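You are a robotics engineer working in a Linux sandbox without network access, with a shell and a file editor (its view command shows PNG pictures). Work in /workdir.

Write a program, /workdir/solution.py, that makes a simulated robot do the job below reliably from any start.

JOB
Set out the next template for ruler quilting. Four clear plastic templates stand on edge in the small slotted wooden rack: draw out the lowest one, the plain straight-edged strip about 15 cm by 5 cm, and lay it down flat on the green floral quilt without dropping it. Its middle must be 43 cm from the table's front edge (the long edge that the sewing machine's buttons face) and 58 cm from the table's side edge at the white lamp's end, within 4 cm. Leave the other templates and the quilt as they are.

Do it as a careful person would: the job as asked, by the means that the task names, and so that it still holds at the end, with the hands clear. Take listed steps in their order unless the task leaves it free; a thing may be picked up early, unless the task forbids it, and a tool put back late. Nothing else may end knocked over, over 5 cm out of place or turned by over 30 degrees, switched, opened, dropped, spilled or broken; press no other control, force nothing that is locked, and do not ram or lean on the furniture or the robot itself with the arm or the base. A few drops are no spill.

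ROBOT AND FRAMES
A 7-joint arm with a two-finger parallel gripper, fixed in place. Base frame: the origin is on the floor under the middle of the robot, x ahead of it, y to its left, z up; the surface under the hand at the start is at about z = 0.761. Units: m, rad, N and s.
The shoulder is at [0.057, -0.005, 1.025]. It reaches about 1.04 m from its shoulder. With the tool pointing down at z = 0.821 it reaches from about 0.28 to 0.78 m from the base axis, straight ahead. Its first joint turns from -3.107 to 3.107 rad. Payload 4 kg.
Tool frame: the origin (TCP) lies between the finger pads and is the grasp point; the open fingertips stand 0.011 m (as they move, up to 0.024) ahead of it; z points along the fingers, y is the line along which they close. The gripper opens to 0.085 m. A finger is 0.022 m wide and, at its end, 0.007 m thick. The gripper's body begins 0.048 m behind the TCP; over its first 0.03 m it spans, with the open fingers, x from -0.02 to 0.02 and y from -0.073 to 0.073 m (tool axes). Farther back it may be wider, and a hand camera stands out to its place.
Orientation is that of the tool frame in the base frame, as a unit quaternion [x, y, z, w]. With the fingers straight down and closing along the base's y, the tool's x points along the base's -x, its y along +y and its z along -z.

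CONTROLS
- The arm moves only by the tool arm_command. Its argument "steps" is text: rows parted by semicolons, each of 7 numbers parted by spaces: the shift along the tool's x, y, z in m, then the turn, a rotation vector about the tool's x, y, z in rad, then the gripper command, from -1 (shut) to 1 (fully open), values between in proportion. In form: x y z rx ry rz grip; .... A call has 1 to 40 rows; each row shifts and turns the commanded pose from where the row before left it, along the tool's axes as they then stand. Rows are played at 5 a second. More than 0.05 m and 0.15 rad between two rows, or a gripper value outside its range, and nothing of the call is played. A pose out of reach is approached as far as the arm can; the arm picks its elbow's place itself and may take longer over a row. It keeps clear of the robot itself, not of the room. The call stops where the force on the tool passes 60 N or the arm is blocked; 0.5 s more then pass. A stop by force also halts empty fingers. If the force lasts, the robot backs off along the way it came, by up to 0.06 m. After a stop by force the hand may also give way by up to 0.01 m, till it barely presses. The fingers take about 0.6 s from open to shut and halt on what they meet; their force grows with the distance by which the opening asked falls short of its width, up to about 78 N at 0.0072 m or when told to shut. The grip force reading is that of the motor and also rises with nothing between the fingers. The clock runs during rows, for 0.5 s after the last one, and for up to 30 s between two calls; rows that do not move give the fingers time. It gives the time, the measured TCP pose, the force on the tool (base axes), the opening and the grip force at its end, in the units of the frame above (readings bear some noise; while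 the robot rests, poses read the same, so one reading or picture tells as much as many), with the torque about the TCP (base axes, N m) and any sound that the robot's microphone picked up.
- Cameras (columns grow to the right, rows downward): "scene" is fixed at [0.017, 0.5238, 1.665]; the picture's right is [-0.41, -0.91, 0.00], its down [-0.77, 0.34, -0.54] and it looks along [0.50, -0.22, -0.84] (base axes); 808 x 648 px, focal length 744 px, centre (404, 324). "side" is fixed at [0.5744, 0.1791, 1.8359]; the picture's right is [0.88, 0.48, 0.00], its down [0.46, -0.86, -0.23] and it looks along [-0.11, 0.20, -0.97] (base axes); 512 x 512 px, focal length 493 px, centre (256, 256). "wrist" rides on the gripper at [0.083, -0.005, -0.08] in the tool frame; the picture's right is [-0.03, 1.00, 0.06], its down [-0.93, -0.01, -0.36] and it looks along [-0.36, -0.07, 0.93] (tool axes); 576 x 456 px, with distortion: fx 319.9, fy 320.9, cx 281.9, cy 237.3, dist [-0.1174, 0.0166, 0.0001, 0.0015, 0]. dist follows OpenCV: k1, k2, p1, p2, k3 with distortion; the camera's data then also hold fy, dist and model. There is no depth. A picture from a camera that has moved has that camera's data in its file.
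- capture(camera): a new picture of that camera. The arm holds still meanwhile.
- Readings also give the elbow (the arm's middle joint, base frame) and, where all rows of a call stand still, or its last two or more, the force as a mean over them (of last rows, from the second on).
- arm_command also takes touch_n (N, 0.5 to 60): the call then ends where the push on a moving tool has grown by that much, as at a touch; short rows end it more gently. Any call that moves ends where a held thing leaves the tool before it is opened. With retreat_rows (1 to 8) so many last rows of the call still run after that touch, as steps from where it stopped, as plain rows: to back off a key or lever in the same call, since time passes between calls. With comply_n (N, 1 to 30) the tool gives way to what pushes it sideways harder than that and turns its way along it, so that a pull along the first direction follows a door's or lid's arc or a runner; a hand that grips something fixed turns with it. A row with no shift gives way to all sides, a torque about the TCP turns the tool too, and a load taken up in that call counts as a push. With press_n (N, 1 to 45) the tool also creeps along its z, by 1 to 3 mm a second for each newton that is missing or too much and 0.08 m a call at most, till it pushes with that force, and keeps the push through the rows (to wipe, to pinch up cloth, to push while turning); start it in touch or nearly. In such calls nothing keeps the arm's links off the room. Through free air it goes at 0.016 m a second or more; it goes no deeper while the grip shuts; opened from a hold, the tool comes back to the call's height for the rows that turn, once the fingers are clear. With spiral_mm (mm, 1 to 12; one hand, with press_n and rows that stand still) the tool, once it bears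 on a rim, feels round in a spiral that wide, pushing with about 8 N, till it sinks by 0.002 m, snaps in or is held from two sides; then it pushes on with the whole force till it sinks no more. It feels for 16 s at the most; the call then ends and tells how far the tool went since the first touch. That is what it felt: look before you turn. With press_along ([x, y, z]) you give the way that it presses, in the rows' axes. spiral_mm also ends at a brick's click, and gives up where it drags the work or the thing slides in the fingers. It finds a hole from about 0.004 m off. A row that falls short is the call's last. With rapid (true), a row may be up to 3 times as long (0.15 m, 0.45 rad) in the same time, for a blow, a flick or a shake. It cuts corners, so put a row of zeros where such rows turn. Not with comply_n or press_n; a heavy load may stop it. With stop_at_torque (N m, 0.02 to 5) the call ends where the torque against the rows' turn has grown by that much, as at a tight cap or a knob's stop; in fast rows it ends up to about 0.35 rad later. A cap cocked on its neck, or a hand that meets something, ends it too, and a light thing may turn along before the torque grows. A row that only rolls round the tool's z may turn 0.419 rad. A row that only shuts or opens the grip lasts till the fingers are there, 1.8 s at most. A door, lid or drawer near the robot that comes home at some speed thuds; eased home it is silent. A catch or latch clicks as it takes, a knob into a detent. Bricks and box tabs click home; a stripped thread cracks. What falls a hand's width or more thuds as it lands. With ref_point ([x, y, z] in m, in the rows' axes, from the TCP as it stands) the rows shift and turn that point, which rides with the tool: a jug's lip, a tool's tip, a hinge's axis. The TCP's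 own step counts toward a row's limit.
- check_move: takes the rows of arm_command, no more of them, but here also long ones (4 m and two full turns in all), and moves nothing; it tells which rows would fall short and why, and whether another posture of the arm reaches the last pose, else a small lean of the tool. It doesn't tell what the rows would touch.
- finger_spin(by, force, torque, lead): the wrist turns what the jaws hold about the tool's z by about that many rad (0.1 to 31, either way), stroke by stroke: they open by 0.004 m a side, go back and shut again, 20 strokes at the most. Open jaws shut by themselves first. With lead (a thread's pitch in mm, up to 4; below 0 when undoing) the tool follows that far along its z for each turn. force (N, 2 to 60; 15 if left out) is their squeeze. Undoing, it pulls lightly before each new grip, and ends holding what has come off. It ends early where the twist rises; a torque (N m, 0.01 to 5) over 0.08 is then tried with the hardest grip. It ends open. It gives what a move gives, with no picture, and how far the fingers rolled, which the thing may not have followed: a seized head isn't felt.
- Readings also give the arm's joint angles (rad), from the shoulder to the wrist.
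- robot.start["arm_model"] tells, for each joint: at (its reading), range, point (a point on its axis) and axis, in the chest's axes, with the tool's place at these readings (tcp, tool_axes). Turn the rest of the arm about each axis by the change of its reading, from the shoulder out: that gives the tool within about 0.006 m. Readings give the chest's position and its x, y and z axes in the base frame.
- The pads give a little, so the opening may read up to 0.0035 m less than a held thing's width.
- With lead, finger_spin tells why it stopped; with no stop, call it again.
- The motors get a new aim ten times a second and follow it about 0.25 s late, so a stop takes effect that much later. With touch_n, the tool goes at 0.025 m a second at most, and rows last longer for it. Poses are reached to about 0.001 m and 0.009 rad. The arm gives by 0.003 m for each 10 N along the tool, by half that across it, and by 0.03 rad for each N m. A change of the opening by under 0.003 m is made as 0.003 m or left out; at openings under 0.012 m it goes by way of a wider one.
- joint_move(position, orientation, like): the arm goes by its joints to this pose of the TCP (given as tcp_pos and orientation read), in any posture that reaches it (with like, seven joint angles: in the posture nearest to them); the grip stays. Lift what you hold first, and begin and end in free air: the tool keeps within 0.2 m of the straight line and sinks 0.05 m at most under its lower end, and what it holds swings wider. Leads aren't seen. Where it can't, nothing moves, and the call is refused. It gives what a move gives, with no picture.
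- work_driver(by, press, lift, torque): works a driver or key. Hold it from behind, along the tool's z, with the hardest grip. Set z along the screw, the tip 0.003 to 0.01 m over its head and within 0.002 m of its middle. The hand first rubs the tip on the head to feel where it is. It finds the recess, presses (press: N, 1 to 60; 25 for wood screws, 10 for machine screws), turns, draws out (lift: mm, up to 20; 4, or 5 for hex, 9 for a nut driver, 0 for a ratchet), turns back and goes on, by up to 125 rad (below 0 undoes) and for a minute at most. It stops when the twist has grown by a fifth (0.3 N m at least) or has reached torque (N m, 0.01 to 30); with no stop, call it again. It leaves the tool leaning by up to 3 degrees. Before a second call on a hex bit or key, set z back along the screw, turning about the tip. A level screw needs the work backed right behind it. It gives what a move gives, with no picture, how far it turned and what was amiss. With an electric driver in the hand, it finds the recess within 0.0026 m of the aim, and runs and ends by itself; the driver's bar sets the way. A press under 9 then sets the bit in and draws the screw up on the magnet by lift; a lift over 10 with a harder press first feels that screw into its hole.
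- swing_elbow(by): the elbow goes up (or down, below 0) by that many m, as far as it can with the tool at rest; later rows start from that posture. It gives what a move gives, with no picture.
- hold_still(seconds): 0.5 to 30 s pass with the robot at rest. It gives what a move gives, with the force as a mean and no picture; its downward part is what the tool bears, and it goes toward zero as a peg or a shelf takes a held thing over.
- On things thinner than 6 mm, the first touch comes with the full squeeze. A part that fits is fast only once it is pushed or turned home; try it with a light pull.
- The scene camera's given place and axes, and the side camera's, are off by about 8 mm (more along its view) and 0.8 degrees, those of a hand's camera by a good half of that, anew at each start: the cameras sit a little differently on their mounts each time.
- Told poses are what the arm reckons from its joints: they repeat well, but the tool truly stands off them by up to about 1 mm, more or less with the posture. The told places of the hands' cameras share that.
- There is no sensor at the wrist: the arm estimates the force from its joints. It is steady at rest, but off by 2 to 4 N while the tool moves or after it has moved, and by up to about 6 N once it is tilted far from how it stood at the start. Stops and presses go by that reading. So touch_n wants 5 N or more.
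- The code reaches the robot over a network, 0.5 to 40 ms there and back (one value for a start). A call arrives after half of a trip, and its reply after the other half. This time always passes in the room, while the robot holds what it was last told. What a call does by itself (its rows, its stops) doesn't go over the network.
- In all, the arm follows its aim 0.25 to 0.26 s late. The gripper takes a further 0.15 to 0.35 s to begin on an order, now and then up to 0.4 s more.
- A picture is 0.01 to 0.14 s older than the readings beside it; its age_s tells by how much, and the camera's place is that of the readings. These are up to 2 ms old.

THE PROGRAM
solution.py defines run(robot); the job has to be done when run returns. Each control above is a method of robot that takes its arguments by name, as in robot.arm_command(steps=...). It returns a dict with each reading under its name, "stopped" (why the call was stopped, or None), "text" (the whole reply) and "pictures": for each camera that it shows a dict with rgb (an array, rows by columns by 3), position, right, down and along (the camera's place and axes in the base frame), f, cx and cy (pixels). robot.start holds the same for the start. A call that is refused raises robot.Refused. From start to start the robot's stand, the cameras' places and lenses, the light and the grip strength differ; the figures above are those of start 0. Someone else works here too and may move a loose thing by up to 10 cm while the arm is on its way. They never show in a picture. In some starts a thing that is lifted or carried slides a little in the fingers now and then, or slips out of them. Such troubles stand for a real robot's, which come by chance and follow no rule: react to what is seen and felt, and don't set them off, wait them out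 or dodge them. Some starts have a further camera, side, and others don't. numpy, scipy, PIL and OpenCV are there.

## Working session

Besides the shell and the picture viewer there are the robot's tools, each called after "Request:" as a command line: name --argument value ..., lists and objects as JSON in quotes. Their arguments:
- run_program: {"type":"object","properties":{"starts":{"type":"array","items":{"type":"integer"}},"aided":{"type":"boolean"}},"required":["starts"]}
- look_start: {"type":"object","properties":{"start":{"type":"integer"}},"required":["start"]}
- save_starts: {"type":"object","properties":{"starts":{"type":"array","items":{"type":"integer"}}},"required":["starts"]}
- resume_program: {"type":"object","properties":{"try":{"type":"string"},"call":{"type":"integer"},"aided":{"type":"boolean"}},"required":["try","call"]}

Start 0 reads:
time: 0.0
tcp_pos: [0.4485, 0.1011, 1.0505]
orientation: [-0.002, 1.0, -0.001, 0.001]
force: [0.0, 0.0, 0.0]
wrist_torque: [0.0, 0.0, 0.0]
finger_gap: 0.0853
finger_force: 0.2
joint angles: [-0.51, 0.429, -1.127, 1.557, 0.394, 1.403, 2.496]
elbow: [0.2041, -0.0911, 1.41]
chest position: [-0.0, -0.0001, 1.0248]
chest axes: [[1.0, 0.0, 0.0], [0.0, 1.0, 0.0], [0.0, 0.0, 1.0]]
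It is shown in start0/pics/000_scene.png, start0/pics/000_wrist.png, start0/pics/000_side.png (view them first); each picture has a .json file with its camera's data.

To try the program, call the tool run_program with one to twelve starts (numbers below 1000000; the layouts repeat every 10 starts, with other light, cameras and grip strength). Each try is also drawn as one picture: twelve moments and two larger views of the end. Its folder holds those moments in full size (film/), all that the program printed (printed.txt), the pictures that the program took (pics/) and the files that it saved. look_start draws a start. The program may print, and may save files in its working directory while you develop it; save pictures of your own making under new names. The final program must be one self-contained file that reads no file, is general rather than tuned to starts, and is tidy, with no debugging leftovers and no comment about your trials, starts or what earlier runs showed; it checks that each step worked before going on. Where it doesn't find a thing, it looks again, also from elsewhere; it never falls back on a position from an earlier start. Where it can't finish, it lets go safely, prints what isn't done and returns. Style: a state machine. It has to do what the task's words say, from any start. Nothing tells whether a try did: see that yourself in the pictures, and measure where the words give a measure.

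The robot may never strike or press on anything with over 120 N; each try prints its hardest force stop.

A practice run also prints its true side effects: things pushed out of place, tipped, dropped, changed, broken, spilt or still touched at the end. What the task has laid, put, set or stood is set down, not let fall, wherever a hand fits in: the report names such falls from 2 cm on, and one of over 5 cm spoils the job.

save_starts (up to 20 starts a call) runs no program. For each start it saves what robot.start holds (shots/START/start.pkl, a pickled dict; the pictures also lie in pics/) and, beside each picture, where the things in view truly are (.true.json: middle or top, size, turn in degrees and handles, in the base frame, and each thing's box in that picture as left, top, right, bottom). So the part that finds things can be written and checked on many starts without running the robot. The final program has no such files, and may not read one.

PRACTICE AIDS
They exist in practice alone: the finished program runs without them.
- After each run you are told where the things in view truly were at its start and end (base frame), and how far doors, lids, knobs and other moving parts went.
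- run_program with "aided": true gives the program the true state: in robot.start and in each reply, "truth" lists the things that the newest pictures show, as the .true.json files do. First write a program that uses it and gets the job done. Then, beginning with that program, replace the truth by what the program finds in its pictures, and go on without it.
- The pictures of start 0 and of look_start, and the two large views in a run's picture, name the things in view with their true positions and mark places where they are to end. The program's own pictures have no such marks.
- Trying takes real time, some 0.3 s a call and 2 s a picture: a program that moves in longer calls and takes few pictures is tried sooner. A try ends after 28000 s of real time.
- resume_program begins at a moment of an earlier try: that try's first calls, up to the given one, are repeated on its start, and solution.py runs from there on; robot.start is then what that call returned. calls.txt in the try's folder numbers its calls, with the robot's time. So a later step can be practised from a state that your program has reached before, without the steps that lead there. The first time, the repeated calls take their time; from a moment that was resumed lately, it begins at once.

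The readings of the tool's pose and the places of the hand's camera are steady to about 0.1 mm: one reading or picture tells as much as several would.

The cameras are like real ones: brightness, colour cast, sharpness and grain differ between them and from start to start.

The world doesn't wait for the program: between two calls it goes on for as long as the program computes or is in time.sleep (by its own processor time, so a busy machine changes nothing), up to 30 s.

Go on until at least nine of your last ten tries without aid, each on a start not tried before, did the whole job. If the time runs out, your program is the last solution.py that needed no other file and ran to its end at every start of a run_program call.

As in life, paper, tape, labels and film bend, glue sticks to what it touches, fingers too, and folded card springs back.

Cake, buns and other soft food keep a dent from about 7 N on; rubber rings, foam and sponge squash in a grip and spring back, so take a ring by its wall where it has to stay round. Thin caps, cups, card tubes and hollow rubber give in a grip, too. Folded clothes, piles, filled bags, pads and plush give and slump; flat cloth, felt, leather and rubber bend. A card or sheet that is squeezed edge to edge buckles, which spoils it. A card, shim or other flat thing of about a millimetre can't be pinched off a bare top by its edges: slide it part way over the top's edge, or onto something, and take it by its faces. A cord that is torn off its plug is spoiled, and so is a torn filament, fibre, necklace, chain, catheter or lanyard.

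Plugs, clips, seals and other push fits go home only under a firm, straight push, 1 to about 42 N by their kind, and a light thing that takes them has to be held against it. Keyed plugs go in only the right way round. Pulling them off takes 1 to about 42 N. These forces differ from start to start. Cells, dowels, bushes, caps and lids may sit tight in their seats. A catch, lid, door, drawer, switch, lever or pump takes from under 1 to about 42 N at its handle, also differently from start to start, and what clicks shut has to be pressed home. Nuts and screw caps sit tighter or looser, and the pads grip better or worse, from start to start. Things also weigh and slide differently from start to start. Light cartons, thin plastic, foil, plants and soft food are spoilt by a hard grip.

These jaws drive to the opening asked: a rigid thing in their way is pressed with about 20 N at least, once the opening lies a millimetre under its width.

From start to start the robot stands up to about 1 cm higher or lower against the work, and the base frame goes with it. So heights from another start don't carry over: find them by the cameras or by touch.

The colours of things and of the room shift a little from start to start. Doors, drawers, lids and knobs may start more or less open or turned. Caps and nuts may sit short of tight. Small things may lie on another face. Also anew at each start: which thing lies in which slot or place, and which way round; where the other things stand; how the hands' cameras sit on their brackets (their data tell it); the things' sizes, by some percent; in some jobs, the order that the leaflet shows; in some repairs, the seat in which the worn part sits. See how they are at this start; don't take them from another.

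```bash
cd /workdir; ls -laR . | head -50; cat start0/pics/*.json
```

```text
.:
total 16
drwxr-xr-x  4 agent agent 4096 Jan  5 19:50 .
drwxr-xr-x 22 root  root  4096 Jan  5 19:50 ..
drwxr-xr-x  2 agent agent 4096 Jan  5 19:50 pics
drwxr-xr-x  3 agent agent 4096 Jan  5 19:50 start0

./pics:
total 8
drwxr-xr-x 2 agent agent 4096 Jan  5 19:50 .
drwxr-xr-x 4 agent agent 4096 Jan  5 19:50 ..

./start0:
total 12
drwxr-xr-x 3 agent agent 4096 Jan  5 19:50 .
drwxr-xr-x 4 agent agent 4096 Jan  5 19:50 ..
drwxr-xr-x 2 agent agent 4096 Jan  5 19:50 pics

./start0/pics:
total 1540
drwxr-xr-x 2 agent agent   4096 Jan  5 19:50 .
drwxr-xr-x 3 agent agent   4096 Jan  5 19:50 ..
-rw-r--r-- 1 agent agent    197 Jan  1  1970 000_scene.json
-rw-r--r-- 1 agent agent 892916 Jan  1  1970 000_scene.png
-rw-r--r-- 1 agent agent    197 Jan  1  1970 000_side.json
-rw-r--r-- 1 agent agent 375032 Jan  1  1970 000_side.png
-rw-r--r-- 1 agent agent    275 Jan  1  1970 000_wrist.json
-rw-r--r-- 1 agent agent 282714 Jan  1  1970 000_wrist.png
{"position": [0.017, 0.5238, 1.665], "right": [-0.4055, -0.9141, 0.0], "down": [-0.7667, 0.3401, -0.5445], "along": [0.4977, -0.2208, -0.8388], "f": 744.1, "cx": 404.0, "cy": 324.0, "age_s": 0.119}{"position": [0.5744, 0.1791, 1.8359], "right": [0.8788, 0.4772, 0.0], "down": [0.4647, -0.8558, -0.2273], "along": [-0.1084, 0.1997, -0.9738], "f": 493.1, "cx": 256.0, "cy": 256.0, "age_s": 0.107}{"position": [0.3655, 0.0967, 1.1289], "right": [0.0299, 0.9977, -0.0601], "down": [0.9318, -0.006, 0.3628], "along": [0.3616, -0.0668, -0.93], "f": 319.9, "cx": 281.9, "cy": 237.3, "fy": 320.9, "dist": [-0.1174, 0.0166, 0.0001, 0.0015, 0], "model": "radial", "age_s": 0.045}
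```

View /workdir/start0/pics/000_scene.png

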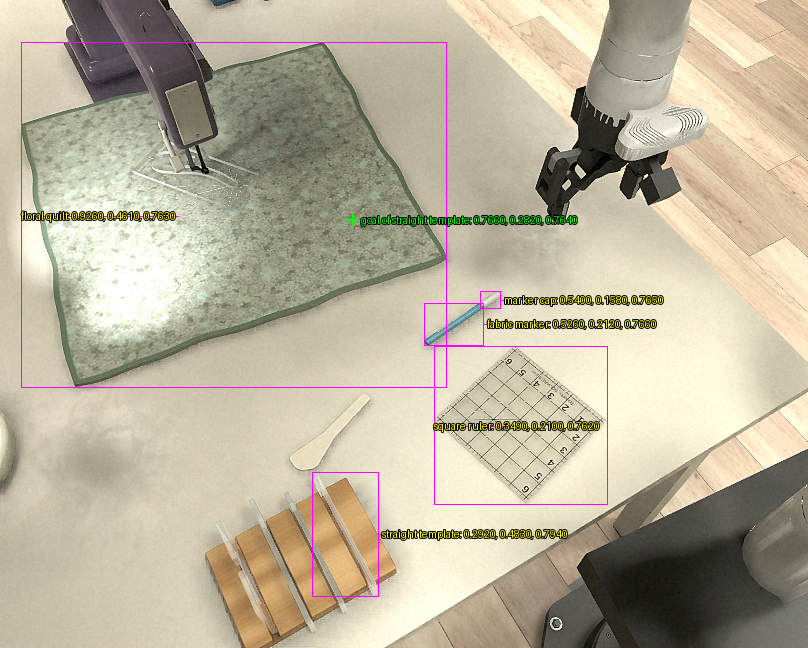

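View /workdir/start0/pics/000_wrist.png

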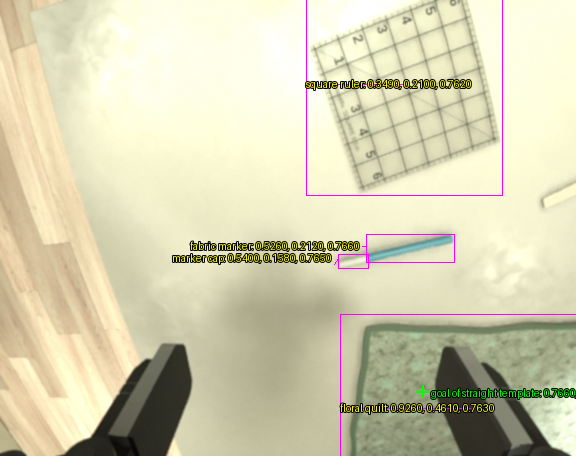

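View /workdir/start0/pics/000_side.png

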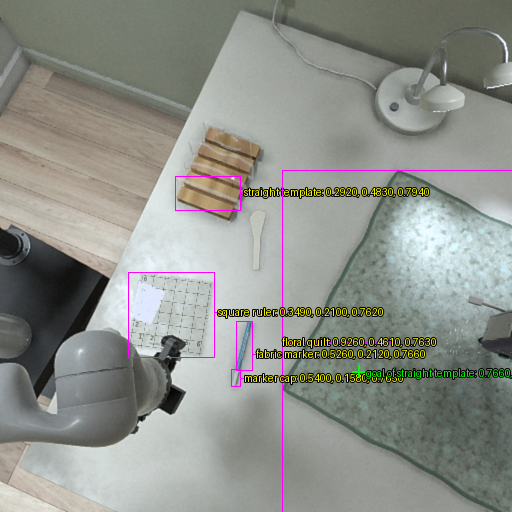

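Request:
save_starts --starts '[0,1,2,3,4,5,6,7,8,9,10,11,12,13,14,15,16,17,18,19]'

```text
shots/0: start.pkl, pics/000_scene.true.json, pics/000_wrist.true.json, pics/000_side.true.json
shots/1: start.pkl, pics/000_scene.true.json, pics/000_wrist.true.json, pics/000_side.true.json
shots/2: start.pkl, pics/000_scene.true.json, pics/000_wrist.true.json, pics/000_side.true.json
shots/3: start.pkl, pics/000_scene.true.json, pics/000_wrist.true.json, pics/000_side.true.json
shots/4: start.pkl, pics/000_scene.true.json, pics/000_wrist.true.json, pics/000_side.true.json
shots/5: start.pkl, pics/000_scene.true.json, pics/000_wrist.true.json, pics/000_side.true.json
shots/6: start.pkl, pics/000_scene.true.json, pics/000_wrist.true.json, pics/000_side.true.json
shots/7: start.pkl, pics/000_scene.true.json, pics/000_wrist.true.json, pics/000_side.true.json
shots/8: start.pkl, pics/000_scene.true.json, pics/000_wrist.true.json, pics/000_side.true.json
shots/9: start.pkl, pics/000_scene.true.json, pics/000_wrist.true.json, pics/000_side.true.json
shots/10: start.pkl, pics/000_scene.true.json, pics/000_wrist.true.json, pics/000_side.true.json
shots/11: start.pkl, pics/000_scene.true.json, pics/000_wrist.true.json, pics/000_side.true.json
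shots/12: start.pkl, pics/000_scene.true.json, pics/000_wrist.true.json, pics/000_side.true.json
shots/13: start.pkl, pics/000_scene.true.json, pics/000_wrist.true.json, pics/000_side.true.json
shots/14: start.pkl, pics/000_scene.true.json, pics/000_wrist.true.json, pics/000_side.true.json
shots/15: start.pkl, pics/000_scene.true.json, pics/000_wrist.true.json, pics/000_side.true.json
shots/16: start.pkl, pics/000_scene.true.json, pics/000_wrist.true.json, pics/000_side.true.json
shots/17: start.pkl, pics/000_scene.true.json, pics/000_wrist.true.json, pics/000_side.true.json
shots/18: start.pkl, pics/000_scene.true.json, pics/000_wrist.true.json, pics/000_side.true.json
shots/19: start.pkl, pics/000_scene.true.json, pics/000_wrist.true.json, pics/000_side.true.json
```

```bash
cd /workdir; ls shots/0 shots/0/pics; cat shots/0/pics/*.true.json; python3 -c "
import pickle
s=pickle.load(open('shots/0/start.pkl','rb'))
for k,v in s.items():
    if k=='pictures':
        for c,p in v.items(): print(c,{a:(b if a!='rgb' else b.shape) for a,b in p.items()})
    else: print(k,v)
"; nproc; python3 -c "import cv2,scipy,numpy;print(cv2.__version__,scipy.__version__,numpy.__version__)"; pip list 2>/dev/null
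```

```text
shots/0:
pics
start.pkl

shots/0/pics:
000_scene.json
000_scene.png
000_scene.true.json
000_side.json
000_side.png
000_side.true.json
000_wrist.json
000_wrist.png
000_wrist.true.json
{"time_s": 0.0, "things": [{"name": "straight template", "centre": [0.292, 0.483, 0.794], "size": [0.152, 0.05, 0.006], "yaw": -174.0, "tilt": 90, "foot_top_z": [0.769, 0.819], "box": [312, 472, 378, 596]}, {"name": "floral quilt", "centre": [0.926, 0.461, 0.763], "corners": [[0.647, 0.75, 0.764], [0.637, 0.182, 0.764], [1.205, 0.173, 0.764], [1.215, 0.74, 0.764]], "top_z": 0.765, "own_corners": [[0.637, 0.182, 0.764], [1.205, 0.173, 0.764], [1.215, 0.74, 0.764], [0.647, 0.75, 0.764]], "lies_open": 1.0, "box": [21, 42, 446, 387]}, {"name": "marker cap", "centre": [0.54, 0.158, 0.765], "size": [0.012, 0.01, 0.034], "yaw": 14.0, "tilt": 90, "foot_top_z": [0.758, 0.773], "box": [480, 291, 500, 308]}, {"name": "fabric marker", "centre": [0.526, 0.212, 0.766], "size": [0.01, 0.01, 0.132], "yaw": 14.0, "tilt": 90, "foot_top_z": [0.759, 0.773], "box": [424, 303, 483, 345]}, {"name": "square ruler", "centre": [0.349, 0.21, 0.762], "size": [0.164, 0.164, 0.003], "yaw": 21.0, "tilt": 0, "foot_top_z": [0.761, 0.764], "box": [434, 346, 607, 504]}]}{"time_s": 0.0, "things": [{"name": "straight template", "centre": [0.292, 0.483, 0.794], "size": [0.152, 0.05, 0.006], "yaw": -174.0, "tilt": 90, "foot_top_z": [0.769, 0.819], "box": [175, 176, 240, 210]}, {"name": "floral quilt", "centre": [0.926, 0.461, 0.763], "corners": [[0.647, 0.75, 0.764], [0.637, 0.182, 0.764], [1.205, 0.173, 0.764], [1.215, 0.74, 0.764]], "top_z": 0.765, "own_corners": [[0.637, 0.182, 0.764], [1.205, 0.173, 0.764], [1.215, 0.74, 0.764], [0.647, 0.75, 0.764]], "lies_open": 1.0, "box": [282, 170, 512, 512]}, {"name": "marker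 cap", "centre": [0.54, 0.158, 0.765], "size": [0.012, 0.01, 0.034], "yaw": 14.0, "tilt": 90, "foot_top_z": [0.758, 0.773], "box": [231, 369, 240, 386]}, {"name": "fabric marker", "centre": [0.526, 0.212, 0.766], "size": [0.01, 0.01, 0.132], "yaw": 14.0, "tilt": 90, "foot_top_z": [0.759, 0.773], "box": [236, 321, 252, 370]}, {"name": "square ruler", "centre": [0.349, 0.21, 0.762], "size": [0.164, 0.164, 0.003], "yaw": 21.0, "tilt": 0, "foot_top_z": [0.761, 0.764], "box": [128, 272, 214, 357]}]}{"time_s": 0.0, "things": [{"name": "straight template", "centre": [0.292, 0.483, 0.794], "size": [0.152, 0.05, 0.006], "yaw": -174.0, "tilt": 90, "foot_top_z": [0.769, 0.819]}, {"name": "floral quilt", "centre": [0.926, 0.461, 0.763], "corners": [[0.647, 0.75, 0.764], [0.637, 0.182, 0.764], [1.205, 0.173, 0.764], [1.215, 0.74, 0.764]], "top_z": 0.765, "own_corners": [[0.637, 0.182, 0.764], [1.205, 0.173, 0.764], [1.215, 0.74, 0.764], [0.647, 0.75, 0.764]], "lies_open": 1.0, "box": [340, 314, 600, 500]}, {"name": "marker cap", "centre": [0.54, 0.158, 0.765], "size": [0.012, 0.01, 0.034], "yaw": 14.0, "tilt": 90, "foot_top_z": [0.758, 0.773], "box": [338, 254, 368, 268]}, {"name": "fabric marker", "centre": [0.526, 0.212, 0.766], "size": [0.01, 0.01, 0.132], "yaw": 14.0, "tilt": 90, "foot_top_z": [0.759, 0.773], "box": [366, 234, 454, 262]}, {"name": "square ruler", "centre": [0.349, 0.21, 0.762], "size": [0.164, 0.164, 0.003], "yaw": 21.0, "tilt": 0, "foot_top_z": [0.761, 0.764], "box": [306, -25, 502, 195]}]}stopped None
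text time: 0.0
tcp_pos: [0.4485, 0.1011, 1.0505]
orientation: [-0.002, 1.0, -0.001, 0.001]
force: [0.0, 0.0, 0.0]
wrist_torque: [0.0, 0.0, 0.0]
finger_gap: 0.0853
finger_force: 0.2
joint angles: [-0.51, 0.429, -1.127, 1.557, 0.394, 1.403, 2.496]
elbow: [0.2041, -0.0911, 1.41]
chest position: [-0.0, -0.0001, 1.0248]
chest axes: [[1.0, 0.0, 0.0], [0.0, 1.0, 0.0], [0.0, 0.0, 1.0]]
time 0.0
tcp_pos [0.4485, 0.1011, 1.0505]
orientation [-0.002, 1.0, -0.001, 0.001]
force [0.0, 0.0, 0.0]
wrist_torque [0.0, 0.0, 0.0]
finger_gap 0.0853
finger_force 0.2
joint angles [-0.51, 0.429, -1.127, 1.557, 0.394, 1.403, 2.496]
elbow [0.2041, -0.0911, 1.41]
chest position [-0.0, -0.0001, 1.0248]
chest axes [[1.0, 0.0, 0.0], [0.0, 1.0, 0.0], [0.0, 0.0, 1.0]]
scene {'position': array([0.017 , 0.5238, 1.665 ]), 'right': array([-0.4055, -0.9141,  0.    ]), 'down': array([-0.7667,  0.3401, -0.5445]), 'along': array([ 0.4977, -0.2208, -0.8388]), 'f': 744.1, 'cx': 404.0, 'cy': 324.0, 'age_s': 0.119, 'rgb': (648, 808, 3)}
wrist {'position': array([0.3655, 0.0967, 1.1289]), 'right': array([ 0.0299,  0.9977, -0.0601]), 'down': array([ 0.9318, -0.006 ,  0.3628]), 'along': array([ 0.3616, -0.0668, -0.93  ]), 'f': 319.9, 'cx': 281.9, 'cy': 237.3, 'fy': 320.9, 'dist': array([-1.174e-01,  1.660e-02,  1.000e-04,  1.500e-03,  0.000e+00]), 'model': 'radial', 'age_s': 0.045, 'rgb': (456, 576, 3)}
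side {'position': array([0.5744, 0.1791, 1.8359]), 'right': array([0.8788, 0.4772, 0.    ]), 'down': array([ 0.4647, -0.8558, -0.2273]), 'along': array([-0.1084,  0.1997, -0.9738]), 'f': 493.1, 'cx': 256.0, 'cy': 256.0, 'age_s': 0.107, 'rgb': (512, 512, 3)}
arm_model {'at': [-0.50929, 0.4297, -1.12713, 1.55648, 0.3941, 1.40342, 2.49669], 'range': [[-3.05433, 3.05433], [-2.19911, 2.19911], [-3.05433, 3.05433], [0.03491, 2.53073], [-3.05433, 3.05433], [-2.04204, 2.04204], [-3.05433, 3.05433]], 'point': [[0.06, 0.0, -0.1284], [0.0574, -0.0047, 0.0], [0.1308, -0.053, 0.1913], [0.2041, -0.0908, 0.3849], [0.3647, 0.0383, 0.3528], [0.4478, 0.1015, 0.3352], [0.4481, 0.1013, 0.1677]], 'axis': [[0.0, 0.0, 1.0], [0.4875, 0.8731, 0.0], [-0.3637, 0.2031, -0.9091], [-0.5076, 0.7751, 0.3762], [-0.7861, -0.5954, 0.1658], [-0.6041, 0.7969, -0.0027], [-0.0022, 0.0017, 1.0]], 'slides': [False, False, False, False, False, False, False], 'tcp': [0.4484, 0.1011, 0.0257], 'tool_axes': [[-1.0, -0.0037, -0.0022], [-0.0037, 1.0, -0.0017], [0.0022, -0.0017, -1.0]]}
2
4.12.0 1.16.1 2.3.5
```

```bash
cd /workdir; mkdir -p dev; cat > dev/mont.py <<'E'
import pickle,cv2,numpy as np,sys
for cam in ['scene','side','wrist']:
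  for part in range(2):
    ims=[]
    for i in range(part*10,part*10+10):
        s=pickle.load(open(f'shots/{i}/start.pkl','rb'))
        p=s['pictures'].get(cam)
        im=p['rgb'][:,:,::-1].copy() if p else np.zeros((400,500,3),np.uint8)
        if part==0 or True: print(i,cam,im.shape, p and np.round(p['position'],2), p and p['f'])
        im=cv2.resize(im,(500,400),interpolation=cv2.INTER_AREA)
        cv2.putText(im,str(i),(5,25),0,1,(0,0,255),2)
        ims.append(im)
    ims+= [ims[0]*0]*2
    cv2.imwrite(f'dev/m_{cam}{part}.png',np.vstack([np.hstack(ims[k*4:k*4+4]) for k in range(3)]))
E
python3 dev/mont.py
```

```text
0 scene (648, 808, 3) [0.02 0.52 1.66] 744.1
1 scene (648, 808, 3) [ 0.76 -0.45  1.61] 786.7
2 scene (648, 808, 3) [ 0.92 -0.43  1.52] 832.5
3 scene (648, 808, 3) [ 1.1  -0.17  1.52] 845.6
4 scene (648, 808, 3) [ 1.21 -0.1   1.47] 726.1
5 scene (648, 808, 3) [ 0.42 -0.57  1.51] 751.7
6 scene (648, 808, 3) [ 1.35 -0.35  1.65] 890.2
7 scene (648, 808, 3) [ 0.88 -0.48  1.47] 820.1
8 scene (648, 808, 3) [ 1.04 -0.04  1.66] 671.6
9 scene (648, 808, 3) [ 0.68 -0.49  1.54] 730.0
10 scene (648, 808, 3) [ 0.53 -0.3   1.6 ] 756.8
11 scene (648, 808, 3) [0.49 0.69 1.66] 680.9
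12 scene (648, 808, 3) [ 0.81 -0.48  1.53] 792.1
13 scene (648, 808, 3) [1.3  0.17 1.46] 634.1
14 scene (648, 808, 3) [-0.4   0.64  1.64] 890.2
15 scene (648, 808, 3) [ 1.59 -0.23  1.55] 890.2
16 scene (648, 808, 3) [0.02 0.62 1.58] 782.7
17 scene (648, 808, 3) [ 0.82 -0.47  1.55] 814.8
18 scene (648, 808, 3) [0.04 0.72 1.45] 812.9
19 scene (648, 808, 3) [ 1.01 -0.33  1.59] 858.0
0 side (512, 512, 3) [0.57 0.18 1.84] 493.1
1 side (512, 512, 3) [0.9  0.16 1.8 ] 424.8
2 side (512, 512, 3) [0.71 0.49 1.78] 503.5
3 side (512, 512, 3) [0.36 0.29 2.18] 668.0
4 side (512, 512, 3) [0.29 0.39 2.15] 703.4
5 side (512, 512, 3) [0.43 0.03 1.83] 463.8
6 side (512, 512, 3) [0.73 0.47 1.8 ] 482.4
7 side (512, 512, 3) [0.69 0.11 1.84] 429.7
8 side (512, 512, 3) [0.83 0.37 2.15] 626.1
9 side (512, 512, 3) [0.81 0.04 1.8 ] 514.7
10 side (512, 512, 3) [0.72 0.29 1.82] 440.8
11 side (512, 512, 3) [0.79 0.23 2.18] 619.2
12 side (512, 512, 3) [0.92 0.11 1.78] 428.3
13 side (512, 512, 3) [0.58 0.05 1.82] 468.9
14 side (512, 512, 3) [0.78 0.49 1.76] 530.8
15 side (512, 512, 3) [0.82 0.3  1.78] 495.9
16 side (512, 512, 3) [0.74 0.47 1.8 ] 472.3
17 side (512, 512, 3) [ 0.72 -0.26  2.13] 696.8
18 side (512, 512, 3) [0.69 0.26 1.85] 415.2
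19 side (512, 512, 3) [0.69 0.24 2.18] 654.4
0 wrist (456, 576, 3) [0.37 0.1  1.13] 319.9
1 wrist (456, 576, 3) [0.2  0.37 1.16] 321.2
2 wrist (456, 576, 3) [0.27 0.29 1.11] 313.0
3 wrist (456, 576, 3) [0.29 0.27 1.14] 288.2
4 wrist (456, 576, 3) [0.27 0.3  1.16] 277.6
5 wrist (456, 576, 3) [0.43 0.05 1.08] 297.4
6 wrist (456, 576, 3) [0.39 0.27 1.11] 317.7
7 wrist (456, 576, 3) [0.14 0.41 1.14] 303.0
8 wrist (456, 576, 3) [0.45 0.07 1.11] 271.7
9 wrist (456, 576, 3) [0.22 0.42 1.09] 305.2
10 wrist (456, 576, 3) [0.15 0.4  1.13] 269.7
11 wrist (456, 576, 3) [0.38 0.03 1.16] 345.4
12 wrist (456, 576, 3) [0.38 0.3  1.11] 288.3
13 wrist (456, 576, 3) [0.17 0.39 1.16] 374.1
14 wrist (456, 576, 3) [0.37 0.07 1.16] 322.8
15 wrist (456, 576, 3) [0.46 0.01 1.07] 323.1
16 wrist (456, 576, 3) [0.34 0.19 1.15] 301.7
17 wrist (456, 576, 3) [0.24 0.33 1.16] 357.5
18 wrist (456, 576, 3) [ 0.36 -0.12  1.17] 263.8
19 wrist (456, 576, 3) [0.32 0.23 1.18] 329.9
```

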